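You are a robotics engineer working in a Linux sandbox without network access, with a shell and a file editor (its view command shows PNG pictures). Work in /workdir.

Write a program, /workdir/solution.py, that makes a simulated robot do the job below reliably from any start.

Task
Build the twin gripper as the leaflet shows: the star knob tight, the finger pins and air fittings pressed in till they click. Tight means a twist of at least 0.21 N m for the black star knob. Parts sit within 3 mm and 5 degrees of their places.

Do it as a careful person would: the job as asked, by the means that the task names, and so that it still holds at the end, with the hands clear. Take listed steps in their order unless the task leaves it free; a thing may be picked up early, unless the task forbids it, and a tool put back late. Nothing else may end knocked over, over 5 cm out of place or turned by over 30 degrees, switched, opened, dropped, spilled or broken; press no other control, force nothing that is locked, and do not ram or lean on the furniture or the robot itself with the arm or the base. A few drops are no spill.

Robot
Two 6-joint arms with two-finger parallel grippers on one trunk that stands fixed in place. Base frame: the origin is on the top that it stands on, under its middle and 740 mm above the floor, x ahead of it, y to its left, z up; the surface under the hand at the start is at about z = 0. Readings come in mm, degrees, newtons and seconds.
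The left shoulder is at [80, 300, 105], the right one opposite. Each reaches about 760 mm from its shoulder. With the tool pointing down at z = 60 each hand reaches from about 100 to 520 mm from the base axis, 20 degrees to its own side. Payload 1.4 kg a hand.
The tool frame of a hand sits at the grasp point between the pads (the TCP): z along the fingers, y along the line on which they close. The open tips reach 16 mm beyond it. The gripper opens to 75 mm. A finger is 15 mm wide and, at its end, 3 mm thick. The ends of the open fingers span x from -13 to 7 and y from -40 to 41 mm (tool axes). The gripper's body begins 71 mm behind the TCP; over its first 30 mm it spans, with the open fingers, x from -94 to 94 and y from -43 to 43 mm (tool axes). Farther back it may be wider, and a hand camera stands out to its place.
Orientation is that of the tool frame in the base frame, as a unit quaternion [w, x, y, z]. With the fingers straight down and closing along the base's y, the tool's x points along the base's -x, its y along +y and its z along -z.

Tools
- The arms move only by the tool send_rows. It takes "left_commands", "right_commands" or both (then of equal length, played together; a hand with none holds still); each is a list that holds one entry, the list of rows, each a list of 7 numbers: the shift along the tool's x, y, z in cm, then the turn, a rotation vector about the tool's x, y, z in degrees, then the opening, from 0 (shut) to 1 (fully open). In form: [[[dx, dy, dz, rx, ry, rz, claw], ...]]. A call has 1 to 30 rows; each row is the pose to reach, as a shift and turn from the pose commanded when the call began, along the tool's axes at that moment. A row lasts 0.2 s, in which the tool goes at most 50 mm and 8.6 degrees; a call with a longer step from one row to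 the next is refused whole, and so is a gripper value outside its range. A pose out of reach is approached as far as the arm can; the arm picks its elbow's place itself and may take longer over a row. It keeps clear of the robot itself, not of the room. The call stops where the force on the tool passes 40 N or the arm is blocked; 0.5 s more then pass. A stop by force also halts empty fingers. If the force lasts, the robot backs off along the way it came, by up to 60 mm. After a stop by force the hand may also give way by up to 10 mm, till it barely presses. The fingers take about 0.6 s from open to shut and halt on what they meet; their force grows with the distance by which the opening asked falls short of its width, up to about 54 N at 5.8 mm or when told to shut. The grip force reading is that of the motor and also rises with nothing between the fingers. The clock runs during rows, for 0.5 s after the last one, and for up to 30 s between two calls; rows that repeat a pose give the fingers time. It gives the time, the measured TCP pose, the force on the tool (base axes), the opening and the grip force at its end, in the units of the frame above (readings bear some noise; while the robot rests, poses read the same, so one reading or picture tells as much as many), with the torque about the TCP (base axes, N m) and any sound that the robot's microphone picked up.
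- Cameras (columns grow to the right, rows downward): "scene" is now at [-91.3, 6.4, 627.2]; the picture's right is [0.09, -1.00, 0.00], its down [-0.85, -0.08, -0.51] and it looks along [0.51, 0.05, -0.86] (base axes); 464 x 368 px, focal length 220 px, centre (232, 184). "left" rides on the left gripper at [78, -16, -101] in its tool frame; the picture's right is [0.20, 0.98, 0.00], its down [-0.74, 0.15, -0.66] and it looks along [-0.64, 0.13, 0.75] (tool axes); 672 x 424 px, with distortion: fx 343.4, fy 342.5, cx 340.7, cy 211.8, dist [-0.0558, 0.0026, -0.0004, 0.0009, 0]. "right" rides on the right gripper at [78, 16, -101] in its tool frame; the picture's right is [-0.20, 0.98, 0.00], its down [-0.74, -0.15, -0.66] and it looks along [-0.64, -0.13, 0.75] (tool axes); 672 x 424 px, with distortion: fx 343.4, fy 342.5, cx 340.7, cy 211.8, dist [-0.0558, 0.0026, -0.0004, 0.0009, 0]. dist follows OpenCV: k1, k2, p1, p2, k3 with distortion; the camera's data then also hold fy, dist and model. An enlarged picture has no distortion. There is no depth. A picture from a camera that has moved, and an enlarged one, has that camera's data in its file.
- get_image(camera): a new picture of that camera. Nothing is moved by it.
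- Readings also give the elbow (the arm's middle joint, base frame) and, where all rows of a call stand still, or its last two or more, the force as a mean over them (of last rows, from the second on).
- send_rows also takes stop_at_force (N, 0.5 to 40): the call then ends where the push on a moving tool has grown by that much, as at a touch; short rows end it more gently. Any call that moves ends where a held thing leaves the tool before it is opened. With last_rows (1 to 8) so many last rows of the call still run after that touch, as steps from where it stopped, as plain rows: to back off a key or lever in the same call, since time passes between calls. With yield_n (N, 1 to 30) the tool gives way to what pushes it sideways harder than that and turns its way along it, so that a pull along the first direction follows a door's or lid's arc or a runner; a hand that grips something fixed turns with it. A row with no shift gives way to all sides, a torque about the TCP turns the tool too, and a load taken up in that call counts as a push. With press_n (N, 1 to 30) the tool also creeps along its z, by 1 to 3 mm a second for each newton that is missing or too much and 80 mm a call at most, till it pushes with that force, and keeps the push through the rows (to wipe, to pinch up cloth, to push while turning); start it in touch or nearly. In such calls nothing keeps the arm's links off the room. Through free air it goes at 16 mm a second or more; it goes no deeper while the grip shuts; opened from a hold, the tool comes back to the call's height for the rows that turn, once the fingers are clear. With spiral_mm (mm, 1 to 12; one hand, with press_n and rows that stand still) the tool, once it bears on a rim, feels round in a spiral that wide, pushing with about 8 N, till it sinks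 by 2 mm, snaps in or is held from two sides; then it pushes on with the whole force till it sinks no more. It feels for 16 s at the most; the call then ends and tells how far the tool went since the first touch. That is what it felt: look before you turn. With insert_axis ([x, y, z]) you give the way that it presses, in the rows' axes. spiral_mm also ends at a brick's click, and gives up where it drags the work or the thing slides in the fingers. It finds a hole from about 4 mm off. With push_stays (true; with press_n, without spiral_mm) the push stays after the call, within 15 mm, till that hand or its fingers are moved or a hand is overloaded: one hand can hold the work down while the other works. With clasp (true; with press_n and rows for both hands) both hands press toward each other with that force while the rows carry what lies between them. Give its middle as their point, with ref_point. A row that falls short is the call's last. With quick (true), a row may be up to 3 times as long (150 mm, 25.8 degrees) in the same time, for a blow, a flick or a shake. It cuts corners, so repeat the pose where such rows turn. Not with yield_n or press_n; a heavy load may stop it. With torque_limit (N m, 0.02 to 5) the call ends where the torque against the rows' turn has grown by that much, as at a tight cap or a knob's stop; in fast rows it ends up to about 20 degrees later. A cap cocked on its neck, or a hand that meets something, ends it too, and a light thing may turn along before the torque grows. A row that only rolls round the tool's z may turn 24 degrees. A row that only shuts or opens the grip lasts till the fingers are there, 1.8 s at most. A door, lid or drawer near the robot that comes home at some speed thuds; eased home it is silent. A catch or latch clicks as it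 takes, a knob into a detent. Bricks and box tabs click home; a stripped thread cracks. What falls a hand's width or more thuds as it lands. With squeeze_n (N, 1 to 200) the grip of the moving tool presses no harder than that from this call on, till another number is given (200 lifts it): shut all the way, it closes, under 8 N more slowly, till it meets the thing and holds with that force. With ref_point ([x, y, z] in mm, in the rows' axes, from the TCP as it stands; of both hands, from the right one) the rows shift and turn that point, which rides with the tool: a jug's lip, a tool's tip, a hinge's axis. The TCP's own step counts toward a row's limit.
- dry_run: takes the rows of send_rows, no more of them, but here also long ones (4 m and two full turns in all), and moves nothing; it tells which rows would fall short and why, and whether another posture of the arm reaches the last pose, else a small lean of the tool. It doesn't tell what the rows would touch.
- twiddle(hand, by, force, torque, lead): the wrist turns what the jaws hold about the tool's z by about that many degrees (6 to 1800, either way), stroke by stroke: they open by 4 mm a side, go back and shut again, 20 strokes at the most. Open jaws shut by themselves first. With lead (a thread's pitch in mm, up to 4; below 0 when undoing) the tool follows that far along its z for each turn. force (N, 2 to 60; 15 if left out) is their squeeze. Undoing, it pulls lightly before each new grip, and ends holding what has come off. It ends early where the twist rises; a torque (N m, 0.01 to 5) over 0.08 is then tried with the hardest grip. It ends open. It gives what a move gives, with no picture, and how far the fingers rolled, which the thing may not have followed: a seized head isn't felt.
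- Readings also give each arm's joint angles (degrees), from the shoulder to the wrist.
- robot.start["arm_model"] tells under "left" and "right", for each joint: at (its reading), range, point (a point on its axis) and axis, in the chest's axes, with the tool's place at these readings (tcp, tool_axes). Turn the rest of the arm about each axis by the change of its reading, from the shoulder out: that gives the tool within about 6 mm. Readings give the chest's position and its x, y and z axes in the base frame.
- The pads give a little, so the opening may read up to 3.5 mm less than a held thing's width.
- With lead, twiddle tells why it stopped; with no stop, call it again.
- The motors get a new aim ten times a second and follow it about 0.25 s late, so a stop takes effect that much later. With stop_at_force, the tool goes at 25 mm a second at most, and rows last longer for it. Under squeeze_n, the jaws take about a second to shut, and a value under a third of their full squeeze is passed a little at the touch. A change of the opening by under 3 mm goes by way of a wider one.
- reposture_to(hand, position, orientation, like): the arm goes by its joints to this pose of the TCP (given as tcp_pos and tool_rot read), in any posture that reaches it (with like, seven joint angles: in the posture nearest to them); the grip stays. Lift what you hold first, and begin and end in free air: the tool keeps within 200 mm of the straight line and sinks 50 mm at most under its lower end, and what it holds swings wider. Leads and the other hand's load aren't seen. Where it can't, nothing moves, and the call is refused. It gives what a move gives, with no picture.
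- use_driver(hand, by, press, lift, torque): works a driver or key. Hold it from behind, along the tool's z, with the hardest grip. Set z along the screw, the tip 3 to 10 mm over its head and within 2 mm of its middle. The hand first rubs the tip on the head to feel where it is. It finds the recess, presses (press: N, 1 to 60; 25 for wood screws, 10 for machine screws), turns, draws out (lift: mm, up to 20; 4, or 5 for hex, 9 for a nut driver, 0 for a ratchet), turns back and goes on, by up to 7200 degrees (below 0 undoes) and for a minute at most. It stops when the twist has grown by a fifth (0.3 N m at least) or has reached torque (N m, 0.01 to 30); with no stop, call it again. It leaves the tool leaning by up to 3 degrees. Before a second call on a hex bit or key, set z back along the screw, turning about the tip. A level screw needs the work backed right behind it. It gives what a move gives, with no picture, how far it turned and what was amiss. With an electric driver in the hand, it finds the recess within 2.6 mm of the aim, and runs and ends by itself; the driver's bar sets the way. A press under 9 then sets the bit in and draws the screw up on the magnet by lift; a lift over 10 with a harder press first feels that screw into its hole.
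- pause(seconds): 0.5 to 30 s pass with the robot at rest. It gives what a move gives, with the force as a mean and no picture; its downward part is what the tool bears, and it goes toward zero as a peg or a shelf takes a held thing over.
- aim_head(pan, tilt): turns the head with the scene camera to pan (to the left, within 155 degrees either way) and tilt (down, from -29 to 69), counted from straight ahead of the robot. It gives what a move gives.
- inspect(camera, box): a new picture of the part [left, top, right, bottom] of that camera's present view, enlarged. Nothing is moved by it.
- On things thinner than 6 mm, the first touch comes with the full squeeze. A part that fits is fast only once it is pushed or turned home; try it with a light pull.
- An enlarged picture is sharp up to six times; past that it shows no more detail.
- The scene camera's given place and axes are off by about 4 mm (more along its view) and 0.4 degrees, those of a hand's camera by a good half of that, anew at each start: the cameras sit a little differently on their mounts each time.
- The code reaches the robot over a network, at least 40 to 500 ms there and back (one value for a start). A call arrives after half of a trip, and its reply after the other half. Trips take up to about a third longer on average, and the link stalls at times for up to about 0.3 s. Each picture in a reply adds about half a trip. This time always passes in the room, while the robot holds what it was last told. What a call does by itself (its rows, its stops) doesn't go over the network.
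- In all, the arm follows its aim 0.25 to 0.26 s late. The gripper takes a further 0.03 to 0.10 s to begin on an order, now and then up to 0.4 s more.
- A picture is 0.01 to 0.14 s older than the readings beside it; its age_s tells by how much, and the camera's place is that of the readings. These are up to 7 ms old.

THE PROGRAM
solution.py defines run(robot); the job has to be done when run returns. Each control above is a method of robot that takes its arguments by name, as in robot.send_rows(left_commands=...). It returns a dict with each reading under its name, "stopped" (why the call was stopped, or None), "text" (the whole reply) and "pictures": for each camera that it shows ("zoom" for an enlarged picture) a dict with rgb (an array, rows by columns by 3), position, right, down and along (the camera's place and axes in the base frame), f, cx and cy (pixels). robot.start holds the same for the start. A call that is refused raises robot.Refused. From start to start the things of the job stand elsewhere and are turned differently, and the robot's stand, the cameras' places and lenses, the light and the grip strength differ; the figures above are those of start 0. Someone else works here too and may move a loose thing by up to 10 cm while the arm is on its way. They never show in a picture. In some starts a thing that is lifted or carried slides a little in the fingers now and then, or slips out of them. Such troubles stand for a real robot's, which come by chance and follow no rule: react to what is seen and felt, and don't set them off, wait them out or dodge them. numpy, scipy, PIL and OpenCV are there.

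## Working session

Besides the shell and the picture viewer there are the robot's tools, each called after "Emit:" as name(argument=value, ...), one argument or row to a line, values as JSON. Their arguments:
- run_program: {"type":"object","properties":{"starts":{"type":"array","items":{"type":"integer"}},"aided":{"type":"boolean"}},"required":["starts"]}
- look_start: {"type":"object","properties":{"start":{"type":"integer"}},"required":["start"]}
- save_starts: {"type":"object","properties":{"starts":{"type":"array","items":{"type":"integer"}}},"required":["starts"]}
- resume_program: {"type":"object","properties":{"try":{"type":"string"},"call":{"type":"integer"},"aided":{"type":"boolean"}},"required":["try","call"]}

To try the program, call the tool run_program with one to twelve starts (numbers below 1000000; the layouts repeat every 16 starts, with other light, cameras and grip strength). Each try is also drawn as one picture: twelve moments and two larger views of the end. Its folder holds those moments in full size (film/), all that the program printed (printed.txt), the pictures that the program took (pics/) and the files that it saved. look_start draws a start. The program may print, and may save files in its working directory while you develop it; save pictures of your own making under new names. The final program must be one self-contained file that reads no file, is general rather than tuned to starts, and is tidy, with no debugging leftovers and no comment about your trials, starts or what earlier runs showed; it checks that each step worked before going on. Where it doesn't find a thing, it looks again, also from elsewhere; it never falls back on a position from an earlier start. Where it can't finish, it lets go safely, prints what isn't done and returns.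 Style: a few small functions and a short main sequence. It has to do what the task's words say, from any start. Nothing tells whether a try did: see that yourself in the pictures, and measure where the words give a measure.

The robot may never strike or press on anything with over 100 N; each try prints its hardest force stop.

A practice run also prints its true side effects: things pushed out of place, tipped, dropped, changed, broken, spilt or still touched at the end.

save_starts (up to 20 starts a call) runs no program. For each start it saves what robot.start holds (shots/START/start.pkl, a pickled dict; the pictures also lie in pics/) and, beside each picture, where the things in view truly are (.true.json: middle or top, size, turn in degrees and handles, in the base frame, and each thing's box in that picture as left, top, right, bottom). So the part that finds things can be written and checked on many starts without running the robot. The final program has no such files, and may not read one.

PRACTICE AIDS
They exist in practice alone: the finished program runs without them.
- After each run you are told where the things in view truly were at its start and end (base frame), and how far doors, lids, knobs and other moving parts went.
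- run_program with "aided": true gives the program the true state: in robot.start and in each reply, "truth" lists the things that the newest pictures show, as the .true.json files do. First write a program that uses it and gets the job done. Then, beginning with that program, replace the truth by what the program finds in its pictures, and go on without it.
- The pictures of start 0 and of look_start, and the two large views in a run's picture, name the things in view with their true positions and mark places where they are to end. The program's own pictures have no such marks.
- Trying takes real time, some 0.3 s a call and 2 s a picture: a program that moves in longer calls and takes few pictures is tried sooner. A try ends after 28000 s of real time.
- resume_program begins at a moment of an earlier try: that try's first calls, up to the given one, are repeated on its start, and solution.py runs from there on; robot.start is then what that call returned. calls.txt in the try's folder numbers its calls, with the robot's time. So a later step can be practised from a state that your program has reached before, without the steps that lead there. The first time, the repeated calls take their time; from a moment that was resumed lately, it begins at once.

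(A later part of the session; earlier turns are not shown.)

Emit:
run_program(
  starts=[65,66,67,68,69,72,75,76],
)

```text
start 65: the program ran to its end; ended at 3524 s after 1492 calls; force stops 0; side effects: none; picture: runs/034_start65/film.png
truly, at the start (base frame, mm): blue gripper unit middle [262.0, 345.0, 25.0], turned 170.0 degrees; blue gripper unit middle [324.0, 212.0, 25.0], turned 152.0 degrees; red clamp bar middle [332.0, 530.0, 6.0], turned -74.0 degrees; orange finger pin middle [344.0, -24.0, 19.0], turned 128.0 degrees; orange finger pin middle [240.0, -47.0, 19.0], turned -144.0 degrees; black star knob middle [233.0, 288.0, 10.0], turned -167.0 degrees; green lens middle [270.0, -325.0, 19.0], turned -90.0 degrees; red lamp unit middle [275.0, -410.0, 19.0], turned -90.0 degrees; leaflet middle [503.0, 111.0, 133.0], turned -91.0 degrees; yellow lamp unit middle [185.0, -240.0, 19.0], turned -90.0 degrees; white top cap middle [175.0, -325.0, 9.0], turned -90.0 degrees; leaflet middle [499.0, -530.0, 133.0], turned -90.0 degrees
truly, at the end (base frame, mm): blue gripper unit middle [230.0, 219.0, 67.0], turned -90.0 degrees; blue gripper unit middle [230.0, 121.0, 67.0], turned 91.0 degrees; red clamp bar middle [230.0, 169.0, 59.0], turned 88.0 degrees; orange finger pin middle [219.0, 115.0, 102.0], turned -11.0 degrees; orange finger pin middle [219.0, 225.0, 102.0], turned 172.0 degrees; orange finger pin middle [241.0, 115.0, 102.0], turned -52.0 degrees; orange finger pin middle [241.0, 225.0, 102.0], turned -160.0 degrees; black star knob middle [230.0, 170.0, 75.0], turned -171.0 degrees; brass air fitting middle [193.0, 145.0, 37.0], turned -25.0 degrees; brass air fitting middle [269.0, 10.0, 21.0], turned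 99.0 degrees; red lamp unit middle [275.0, -410.0, 19.0], turned -90.0 degrees; black terminal base middle [180.0, -410.0, 15.0], turned -90.0 degrees; green lens middle [270.0, -325.0, 19.0], turned -90.0 degrees; white top cap middle [175.0, -325.0, 9.0], turned -90.0 degrees; yellow lamp unit middle [185.0, -240.0, 19.0], turned -90.0 degrees; leaflet middle [499.0, -530.0, 133.0], turned -90.0 degrees
Trouble: dropped on purpose.
Trouble: dropped on purpose.
Trouble: dropped on purpose.
Trouble: dropped on purpose.
Trouble: dropped on purpose.
Trouble: no air fitting was found.
Trouble: no air fitting was found.
Trouble: no air fitting was found.
Trouble: no air fitting was found.
Trouble: no air fitting was found.
Trouble: no air fitting was found.
Trouble: no air fitting was found.
Trouble: no air fitting was found.
Trouble: no air fitting was found.
Trouble: no air fitting was found.
Trouble: no air fitting was found.
Trouble: no air fitting was found.
Trouble: no air fitting was found.
Trouble: no air fitting was found.
Trouble: no air fitting was found.
Trouble: no air fitting was found.
Trouble: no air fitting was found.
Trouble: no air fitting was found.
Trouble: no air fitting was found.
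Not done: 1 x air fitting

start 66: the program ran to its end; ended at 5905 s after 2268 calls; force stops 0; side effects: none; picture: runs/034_start66/film.png
truly, at the start (base frame, mm): blue gripper unit middle [396.0, 69.0, 25.0], turned -156.0 degrees; red clamp bar middle [256.0, 237.0, 6.0], turned -72.0 degrees; black star knob middle [210.0, 158.0, 10.0], turned 177.0 degrees; brass air fitting middle [380.0, -140.0, 15.0], turned 175.0 degrees; green lens middle [320.0, -425.0, 19.0], turned -90.0 degrees; yellow lamp unit middle [235.0, -340.0, 19.0], turned -90.0 degrees; red lamp unit middle [325.0, -510.0, 19.0], turned -90.0 degrees; black terminal base middle [230.0, -510.0, 15.0], turned -90.0 degrees; leaflet middle [561.0, -41.0, 133.0], turned -97.0 degrees; leaflet middle [549.0, -630.0, 133.0], turned -90.0 degrees; scrap tray middle [235.0, 630.0, 14.0], turned -90.0 degrees
truly, at the end (base frame, mm): blue gripper unit middle [280.0, 119.0, 67.0], turned -90.0 degrees; blue gripper unit middle [280.0, 21.0, 67.0], turned 90.0 degrees; red clamp bar middle [281.0, 70.0, 59.0], turned 88.0 degrees; orange finger pin middle [269.0, 15.0, 102.0], turned 70.0 degrees; orange finger pin middle [291.0, 15.0, 102.0], turned 157.0 degrees; black star knob middle [280.0, 70.0, 75.0], turned 95.0 degrees; brass air fitting middle [380.0, -140.0, 15.0], turned 175.0 degrees; brass air fitting middle [389.0, -56.0, 15.0], turned 64.0 degrees; white top cap middle [225.0, -425.0, 9.0], turned -90.0 degrees; green lens middle [320.0, -425.0, 19.0], turned -90.0 degrees; black terminal base middle [230.0, -510.0, 15.0], turned -90.0 degrees; yellow lamp unit middle [235.0, -340.0, 19.0], turned -90.0 degrees; red lamp unit middle [325.0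, -510.0, 19.0], turned -90.0 degrees; scrap tray middle [235.0, 630.0, 14.0], turned -90.0 degrees; leaflet middle [549.0, -630.0, 133.0], turned -90.0 degrees; leaflet middle [449.0, 790.0, 133.0], turned -90.0 degrees
Trouble: dropped on purpose.
Trouble: dropped on purpose.
Trouble: dropped on purpose.
Trouble: the star knob is not where it was.
Trouble: the star knob is not where it was.
Trouble: dropped on purpose.
Trouble: no finger pin was found.
Trouble: no finger pin was found.
Trouble: no finger pin was found.
Trouble: no finger pin was found.
Trouble: no finger pin was found.
Trouble: no finger pin was found.
Trouble: no finger pin was found.
Trouble: no finger pin was found.
Trouble: no finger pin was found.
Trouble: no finger pin was found.
Trouble: no finger pin was found.
Trouble: no finger pin was found.
Trouble: no finger pin was found.
Trouble: no finger pin was found.
Trouble: no finger pin was found.
Trouble: no finger pin was found.
Trouble: no finger pin was found.
Trouble: no finger pin was found.
Trouble: no finger pin was found.
Not done: 1 x finger pin, 2 x air fitting

start 67: the program ran to its end; ended at 2360 s after 1222 calls; force stops 0; side effects: none; picture: runs/034_start67/film.png
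truly, at the start (base frame, mm): blue gripper unit middle [261.0, 222.0, 25.0], turned -159.0 degrees; blue gripper unit middle [422.0, -29.0, 25.0], turned -6.0 degrees; red clamp bar middle [404.0, 201.0, 6.0], turned -151.0 degrees; orange finger pin middle [260.0, -66.0, 19.0], turned -121.0 degrees; orange finger pin middle [214.0, 85.0, 19.0], turned -31.0 degrees; orange finger pin middle [191.0, -275.0, 19.0], turned -64.0 degrees; orange finger pin middle [336.0, -30.0, 19.0], turned -115.0 degrees; black star knob middle [162.0, 48.0, 10.0], turned -63.0 degrees; brass air fitting middle [147.0, 107.0, 15.0], turned -72.0 degrees; brass air fitting middle [260.0, -260.0, 15.0], turned -156.0 degrees; yellow lamp unit middle [235.0, -390.0, 19.0], turned -90.0 degrees; green lens middle [320.0, -475.0, 19.0], turned -90.0 degrees; leaflet middle [576.0, 91.0, 133.0], turned -87.0 degrees; white top cap middle [225.0, -475.0, 9.0], turned -90.0 degrees; red lamp unit middle [325.0, -560.0, 19.0], turned -90.0 degrees; black terminal base middle [230.0, -560.0, 15.0], turned -90.0 degrees
truly, at the end (base frame, mm): blue gripper unit middle [280.0, 69.0, 67.0], turned -90.0 degrees; blue gripper unit middle [280.0, -29.0, 67.0], turned 90.0 degrees; red clamp bar middle [281.0, 20.0, 59.0], turned 89.0 degrees; orange finger pin middle [291.0, -35.0, 102.0], turned -150.0 degrees; orange finger pin middle [269.0, 75.0, 102.0], turned -110.0 degrees; orange finger pin middle [291.0, 75.0, 102.0], turned -122.0 degrees; orange finger pin middle [269.0, -35.0, 102.0], turned 93.0 degrees; black star knob middle [280.0, 20.0, 75.0], turned 160.0 degrees; brass air fitting middle [243.0, -5.0, 37.0], turned -161.0 degrees; brass air fitting middle [243.0,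 45.0, 37.0], turned 24.0 degrees; yellow lamp unit middle [235.0, -390.0, 19.0], turned -90.0 degrees; white top cap middle [225.0, -475.0, 9.0], turned -90.0 degrees; green lens middle [320.0, -475.0, 19.0], turned -90.0 degrees; black terminal base middle [230.0, -560.0, 15.0], turned -90.0 degrees; scrap tray middle [235.0, 580.0, 14.0], turned -90.0 degrees; red lamp unit middle [325.0, -560.0, 19.0], turned -90.0 degrees
Trouble: dropped on purpose.
Trouble: the gripper unit is not where it was.
Trouble: dropped on purpose.
Trouble: dropped on purpose.
Trouble: the fingers did not get the star knob.
Trouble: dropped on purpose.
Trouble: dropped on purpose.
The twin gripper is built.

start 68: the program ran to its end; ended at 3205 s after 1331 calls; force stops 0; side effects: none; picture: runs/034_start68/film.png
truly, at the start (base frame, mm): blue gripper unit middle [302.0, 74.0, 25.0], turned -105.0 degrees; blue gripper unit middle [274.0, 149.0, 25.0], turned 132.0 degrees; red clamp bar middle [403.0, -105.0, 6.0], turned -26.0 degrees; orange finger pin middle [150.0, -23.0, 19.0], turned 91.0 degrees; orange finger pin middle [353.0, -183.0, 19.0], turned -36.0 degrees; orange finger pin middle [103.0, -148.0, 19.0], turned 128.0 degrees; black star knob middle [98.0, 33.0, 10.0], turned 26.0 degrees; brass air fitting middle [184.0, 32.0, 15.0], turned -163.0 degrees; brass air fitting middle [68.0, -90.0, 15.0], turned 169.0 degrees; leaflet middle [573.0, -102.0, 133.0], turned -85.0 degrees; green lens middle [320.0, -525.0, 19.0], turned -90.0 degrees; scrap tray middle [235.0, 530.0, 14.0], turned -90.0 degrees; white top cap middle [225.0, -525.0, 9.0], turned -90.0 degrees; red lamp unit middle [325.0, -610.0, 19.0], turned -90.0 degrees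; black terminal base middle [230.0, -610.0, 15.0], turned -90.0 degrees; leaflet middle [449.0, 690.0, 133.0], turned -90.0 degrees
truly, at the end (base frame, mm): blue gripper unit middle [280.0, -79.0, 67.0], turned 90.0 degrees; blue gripper unit middle [280.0, 20.0, 67.0], turned -90.0 degrees; red clamp bar middle [281.0, -30.0, 60.0], turned -90.0 degrees; orange finger pin middle [431.0, 48.0, 19.0], turned -105.0 degrees; orange finger pin middle [437.0, -143.0, 7.0], turned -29.0 degrees; orange finger pin middle [353.0, -183.0, 19.0], turned -36.0 degrees; orange finger pin middle [165.0, 32.0, 19.0], turned 143.0 degrees; black star knob middle [210.0, 48.0, 15.0], turned 16.0 degrees; brass air fitting middle [226.0, 34.0, 7.0], turned 93.0 degrees; brass air fitting middle [68.0, -90.0, 15.0], turned 169.0 degrees; yellow lamp unit middle [235.0, -440.0, 19.0], turned -90.0 degrees; white top cap middle [225.0, -525.0, 9.0], turned -90.0 degrees; green lens middle [320.0, -525.0, 19.0], turned -90.0 degrees; scrap tray middle [235.0, 530.0, 14.0], turned -90.0 degrees; black terminal base middle [230.0, -610.0, 15.0], turned -90.0 degrees; red lamp unit middle [325.0, -610.0, 19.0], turned -90.0 degrees
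Trouble: dropped on purpose.
Trouble: dropped on purpose.
Trouble: dropped on purpose.
Trouble: the star knob is not where it was.
Trouble: the star knob has gone.
Trouble: the star knob cannot be reached.
Trouble: dropped on purpose.
Trouble: no star knob was found.
Trouble: the star knob is not where it was.
Trouble: the star knob has gone.
Trouble: the star knob cannot be reached.
Trouble: the star knob has gone.
Trouble: the star knob has gone.
Trouble: the star knob cannot be reached.
Trouble: the star knob is not where it was.
Trouble: no star knob was found.
Trouble: the star knob is not where it was.
Trouble: the star knob cannot be reached.
Trouble: the star knob cannot be reached.
Trouble: the star knob has gone.
Trouble: the star knob cannot be reached.
Trouble: no star knob was found.
Not done: 1 x star knob, 4 x finger pin, 2 x air fitting, tightening the star knob

start 69: the program ran to its end; ended at 2254 s after 1602 calls; force stops 0; side effects: none; picture: runs/034_start69/film.png
truly, at the start (base frame, mm): blue gripper unit middle [246.0, 184.0, 25.0], turned 168.0 degrees; blue gripper unit middle [226.0, 355.0, 25.0], turned -122.0 degrees; red clamp bar middle [364.0, 195.0, 6.0], turned 67.0 degrees; orange finger pin middle [146.0, -118.0, 19.0], turned 89.0 degrees; orange finger pin middle [448.0, -158.0, 19.0], turned -40.0 degrees; orange finger pin middle [379.0, -108.0, 19.0], turned 80.0 degrees; black star knob middle [61.0, 142.0, 10.0], turned -153.0 degrees; brass air fitting middle [433.0, 99.0, 15.0], turned -39.0 degrees; green lens middle [320.0, -425.0, 19.0], turned -90.0 degrees; yellow lamp unit middle [235.0, -340.0, 19.0], turned -90.0 degrees; leaflet middle [568.0, 140.0, 133.0], turned -90.0 degrees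; red lamp unit middle [325.0, -510.0, 19.0], turned -90.0 degrees; black terminal base middle [230.0, -510.0, 15.0], turned -90.0 degrees; leaflet middle [549.0, -630.0, 133.0], turned -90.0 degrees; scrap tray middle [235.0, 630.0, 14.0], turned -90.0 degrees
truly, at the end (base frame, mm): blue gripper unit middle [280.0, 21.0, 67.0], turned 90.0 degrees; blue gripper unit middle [280.0, 119.0, 67.0], turned -90.0 degrees; red clamp bar middle [281.0, 71.0, 59.0], turned -91.0 degrees; orange finger pin middle [291.0, 15.0, 102.0], turned 41.0 degrees; orange finger pin middle [269.0, 125.0, 102.0], turned -34.0 degrees; orange finger pin middle [291.0, 125.0, 102.0], turned -6.0 degrees; orange finger pin middle [269.0, 15.0, 102.0], turned 49.0 degrees; black star knob middle [280.0, 70.0, 75.0], turned -150.0 degrees; brass air fitting middle [243.0, 45.0, 37.0], turned -69.0 degrees; brass air fitting middle [243.0, 95.0, 37.0], turned 176.0 degrees; white top cap middle [225.0, -425.0, 9.0], turned -90.0 degrees; green lens middle [320.0, -425.0, 19.0], turned -90.0 degrees; black terminal base middle [230.0, -510.0, 15.0], turned -90.0 degrees; yellow lamp unit middle [235.0, -340.0, 19.0], turned -90.0 degrees; red lamp unit middle [325.0, -510.0, 19.0], turned -90.0 degrees; leaflet middle [549.0, -630.0, 133.0], turned -90.0 degrees
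Trouble: dropped on purpose.
Trouble: the gripper unit is not where it was.
Trouble: dropped on purpose.
Trouble: dropped on purpose.
Trouble: the star knob is not where it was.
Trouble: the star knob has gone.
Trouble: dropped on purpose.
Trouble: the left arm has no free way.
Trouble: dropped on purpose.
Trouble: the right hand is held back.
The twin gripper is built.

start 72: the program ran to its end; ended at 1808 s after 969 calls; force stops 0; side effects: none; picture: runs/034_start72/film.png
truly, at the start (base frame, mm): blue gripper unit middle [190.0, 160.0, 25.0], turned 26.0 degrees; blue gripper unit middle [300.0, 256.0, 25.0], turned -165.0 degrees; red clamp bar middle [196.0, -94.0, 6.0], turned -42.0 degrees; orange finger pin middle [222.0, -184.0, 19.0], turned -170.0 degrees; orange finger pin middle [357.0, -162.0, 19.0], turned 119.0 degrees; black star knob middle [117.0, 9.0, 10.0], turned 156.0 degrees; leaflet middle [494.0, 72.0, 133.0], turned -91.0 degrees; white top cap middle [175.0, -475.0, 9.0], turned -90.0 degrees; red lamp unit middle [275.0, -560.0, 19.0], turned -90.0 degrees; black terminal base middle [180.0, -560.0, 15.0], turned -90.0 degrees; scrap tray middle [185.0, 580.0, 14.0], turned -90.0 degrees; leaflet middle [499.0, -680.0, 133.0], turned -90.0 degrees; leaflet middle [399.0, 740.0, 133.0], turned -90.0 degrees
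truly, at the end (base frame, mm): blue gripper unit middle [230.0, 69.0, 67.0], turned -89.0 degrees; blue gripper unit middle [230.0, -29.0, 67.0], turned 91.0 degrees; red clamp bar middle [230.0, 20.0, 59.0], turned -91.0 degrees; orange finger pin middle [241.0, 75.0, 102.0], turned -153.0 degrees; orange finger pin middle [219.0, -35.0, 102.0], turned 132.0 degrees; orange finger pin middle [219.0, 75.0, 102.0], turned 91.0 degrees; black star knob middle [230.0, 20.0, 75.0], turned -150.0 degrees; brass air fitting middle [193.0, 45.0, 37.0], turned 86.0 degrees; brass air fitting middle [193.0, -5.0, 37.0], turned 58.0 degrees; green lens middle [270.0, -475.0, 19.0], turned -90.0 degrees; yellow lamp unit middle [185.0, -390.0, 19.0], turned -90.0 degrees; white top cap middle [175.0, -475.0, 9.0], turned -90.0 degrees; red lamp unit middle [275.0, -560.0, 19.0], turned -90.0 degrees; black terminal base middle [180.0, -560.0, 15.0], turned -90.0 degrees; leaflet middle [399.0, 740.0, 133.0], turned -90.0 degrees; leaflet middle [499.0, -680.0, 133.0], turned -90.0 degrees
Trouble: the gripper unit is not where it was.
Trouble: dropped on purpose.
Trouble: dropped on purpose.
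Trouble: dropped on purpose.
Trouble: dropped on purpose.
Trouble: dropped on purpose.
The twin gripper is built.

start 75: the program ran to its end; ended at 214 s after 102 calls; force stops 0; side effects: none; picture: runs/034_start75/film.png
truly, at the start (base frame, mm): blue gripper unit middle [126.0, 132.0, 25.0], turned 26.0 degrees; blue gripper unit middle [336.0, 317.0, 25.0], turned -97.0 degrees; red clamp bar middle [175.0, 248.0, 6.0], turned -65.0 degrees; orange finger pin middle [447.0, -28.0, 19.0], turned 89.0 degrees; orange finger pin middle [267.0, -23.0, 19.0], turned 97.0 degrees; orange finger pin middle [391.0, -165.0, 19.0], turned 173.0 degrees; orange finger pin middle [406.0, -33.0, 19.0], turned -97.0 degrees; black star knob middle [268.0, 361.0, 10.0], turned -116.0 degrees; brass air fitting middle [201.0, 86.0, 15.0], turned -88.0 degrees; green lens middle [320.0, -325.0, 19.0], turned -90.0 degrees; leaflet middle [561.0, 236.0, 133.0], turned -85.0 degrees; red lamp unit middle [325.0, -410.0, 19.0], turned -90.0 degrees; yellow lamp unit middle [235.0, -240.0, 19.0], turned -90.0 degrees; white top cap middle [225.0, -325.0, 9.0], turned -90.0 degrees; leaflet middle [549.0, -530.0, 133.0], turned -90.0 degrees
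truly, at the end (base frame, mm): blue gripper unit middle [126.0, 132.0, 25.0], turned 26.0 degrees; blue gripper unit middle [336.0, 317.0, 25.0], turned -97.0 degrees; red clamp bar middle [164.0, 249.0, 12.0], turned -84.0 degrees; orange finger pin middle [447.0, -28.0, 19.0], turned 89.0 degrees; orange finger pin middle [267.0, -23.0, 19.0], turned 97.0 degrees; orange finger pin middle [391.0, -165.0, 19.0], turned 173.0 degrees; orange finger pin middle [406.0, -33.0, 19.0], turned -97.0 degrees; black star knob middle [268.0, 361.0, 10.0], turned -116.0 degrees; brass air fitting middle [201.0, 86.0, 15.0], turned -88.0 degrees; black terminal base middle [230.0, -410.0, 15.0], turned -90.0 degrees; red lamp unit middle [325.0, -410.0, 19.0], turned -90.0 degrees; white top cap middle [225.0, -325.0, 9.0], turned -90.0 degrees; green lens middle [320.0, -325.0, 19.0], turned -90.0 degrees; yellow lamp unit middle [235.0, -240.0, 19.0], turned -90.0 degrees; leaflet middle [549.0, -530.0, 133.0], turned -90.0 degrees; leaflet middle [561.0, 236.0, 133.0], turned -85.0 degrees
Trouble: dropped on purpose.
Trouble: row 3 steps farther than a row can; nothing moved.
Trouble: row 3 steps farther than a row can; nothing moved.
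Trouble: row 3 steps farther than a row can; nothing moved.
Trouble: row 3 steps farther than a row can; nothing moved.
Trouble: row 3 steps farther than a row can; nothing moved.
Trouble: row 3 steps farther than a row can; nothing moved.
Trouble: row 3 steps farther than a row can; nothing moved.
Trouble: row 3 steps farther than a row can; nothing moved.
Trouble: row 3 steps farther than a row can; nothing moved.
Trouble: row 3 steps farther than a row can; nothing moved.
Trouble: row 3 steps farther than a row can; nothing moved.
Trouble: row 3 steps farther than a row can; nothing moved.
Trouble: row 3 steps farther than a row can; nothing moved.
Trouble: row 3 steps farther than a row can; nothing moved.
Trouble: row 3 steps farther than a row can; nothing moved.
Trouble: row 3 steps farther than a row can; nothing moved.
Trouble: row 3 steps farther than a row can; nothing moved.
Trouble: row 3 steps farther than a row can; nothing moved.
Trouble: row 3 steps farther than a row can; nothing moved.
Not done: 2 x gripper unit, 1 x clamp bar, 1 x star knob, 4 x finger pin, 2 x air fitting, tightening the star knob
Trouble: row 3 steps farther than a row can; nothing moved.
Trouble: row 3 steps farther than a row can; nothing moved.
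Trouble: row 3 steps farther than a row can; nothing moved.
Trouble: row 3 steps farther than a row can; nothing moved.
Trouble: row 3 steps farther than a row can; nothing moved.
Trouble: row 3 steps farther than a row can; nothing moved.
Trouble: row 3 steps farther than a row can; nothing moved.
Trouble: row 3 steps farther than a row can; nothing moved.
Trouble: row 3 steps farther than a row can; nothing moved.
Trouble: row 3 steps farther than a row can; nothing moved.
Trouble: row 3 steps farther than a row can; nothing moved.
Trouble: row 3 steps farther than a row can; nothing moved.
Trouble: row 3 steps farther than a row can; nothing moved.
Trouble: row 3 steps farther than a row can; nothing moved.
Trouble: row 3 steps farther than a row can; nothing moved.
Trouble: row 3 steps farther than a row can; nothing moved.
Trouble: row 3 steps farther than a row can; nothing moved.
Trouble: row 3 steps farther than a row can; nothing moved.
Trouble: row 3 steps farther than a row can; nothing moved.
Trouble: row 3 steps farther than a row can; nothing moved.

start 76: the program ran to its end; ended at 3766 s after 1666 calls; force stops 0; side effects: none; picture: runs/034_start76/film.png
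truly, at the start (base frame, mm): blue gripper unit middle [371.0, 209.0, 25.0], turned 83.0 degrees; blue gripper unit middle [250.0, 363.0, 25.0], turned 69.0 degrees; red clamp bar middle [124.0, 171.0, 6.0], turned 106.0 degrees; orange finger pin middle [412.0, -197.0, 19.0], turned -123.0 degrees; orange finger pin middle [421.0, -73.0, 19.0], turned 2.0 degrees; brass air fitting middle [372.0, -139.0, 15.0], turned -156.0 degrees; green lens middle [320.0, -375.0, 19.0], turned -90.0 degrees; yellow lamp unit middle [235.0, -290.0, 19.0], turned -90.0 degrees; red lamp unit middle [325.0, -460.0, 19.0], turned -90.0 degrees; white top cap middle [225.0, -375.0, 9.0], turned -90.0 degrees; leaflet middle [570.0, 137.0, 133.0], turned -87.0 degrees; leaflet middle [549.0, -580.0, 133.0], turned -90.0 degrees; scrap tray middle [235.0, 680.0, 14.0], turned -90.0 degrees
truly, at the end (base frame, mm): blue gripper unit middle [280.0, 169.0, 67.0], turned -90.0 degrees; blue gripper unit middle [280.0, 71.0, 67.0], turned 90.0 degrees; red clamp bar middle [280.0, 120.0, 59.0], turned 89.0 degrees; orange finger pin middle [269.0, 65.0, 102.0], turned -142.0 degrees; orange finger pin middle [269.0, 175.0, 102.0], turned 52.0 degrees; black star knob middle [280.0, 120.0, 75.0], turned -156.0 degrees; brass air fitting middle [243.0, 95.0, 37.0], turned -15.0 degrees; black terminal base middle [230.0, -460.0, 15.0], turned -90.0 degrees; white top cap middle [225.0, -375.0, 9.0], turned -90.0 degrees; green lens middle [320.0, -375.0, 19.0], turned -90.0 degrees; red lamp unit middle [325.0, -460.0, 19.0], turned -90.0 degrees; yellow lamp unit middle [235.0, -290.0, 19.0], turned -90.0 degrees; leaflet middle [549.0, -580.0, 133.0], turned -90.0 degrees; leaflet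 middle [570.0, 137.0, 133.0], turned -87.0 degrees
Trouble: dropped on purpose.
Trouble: dropped on purpose.
Trouble: the star knob has gone.
Trouble: dropped on purpose.
Trouble: dropped on purpose.
Trouble: the star knob has gone.
Trouble: the star knob has gone.
Trouble: no star knob was found.
Trouble: the star knob has gone.
Trouble: dropped on purpose.
Trouble: the air fitting cannot be reached.
Trouble: no air fitting was found.
Trouble: the air fitting has gone.
Trouble: no air fitting was found.
Trouble: the air fitting has gone.
Trouble: no air fitting was found.
Trouble: the air fitting has gone.
Trouble: no air fitting was found.
Trouble: the air fitting has gone.
Trouble: no air fitting was found.
Trouble: the air fitting has gone.
Trouble: no air fitting was found.
Trouble: the air fitting has gone.
Trouble: no air fitting was found.
Trouble: the air fitting has gone.
Trouble: no air fitting was found.
Trouble: the air fitting has gone.
Trouble: no air fitting was found.
Trouble: the air fitting has gone.
Trouble: no air fitting was found.
Not done: 1 x air fitting
```

```bash
cd /workdir; ls; cat build.sh; wc -l src/*.py; ls runs 2>/dev/null | tail -20
```

```text
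bak
build.sh
dev
pics
runs
shots
solution.py
src
start0
states
#!/bin/bash
cd /workdir
if [ "$1" = final ]; then cat src/*.py | grep -v '  # dev$' > solution.py; else cat src/*.py dev/debug.py $1 > solution.py; fi
python3 -c "import ast;ast.parse(open('/workdir/solution.py').read())" && wc -l solution.py
  261 src/a_geo.py
  243 src/b_vis.py
  223 src/c_arm.py
  283 src/d_plan.py
  162 src/e_job.py
  335 src/f_build.py
 1507 total
033_start53
033_start54
033_start55
033_start56
033_start57
033_start58
033_start59
033_start60
033_start61
033_start62
033_start63
033_start64
034_start65
034_start66
034_start67
034_start68
034_start69
034_start72
034_start75
034_start76
```

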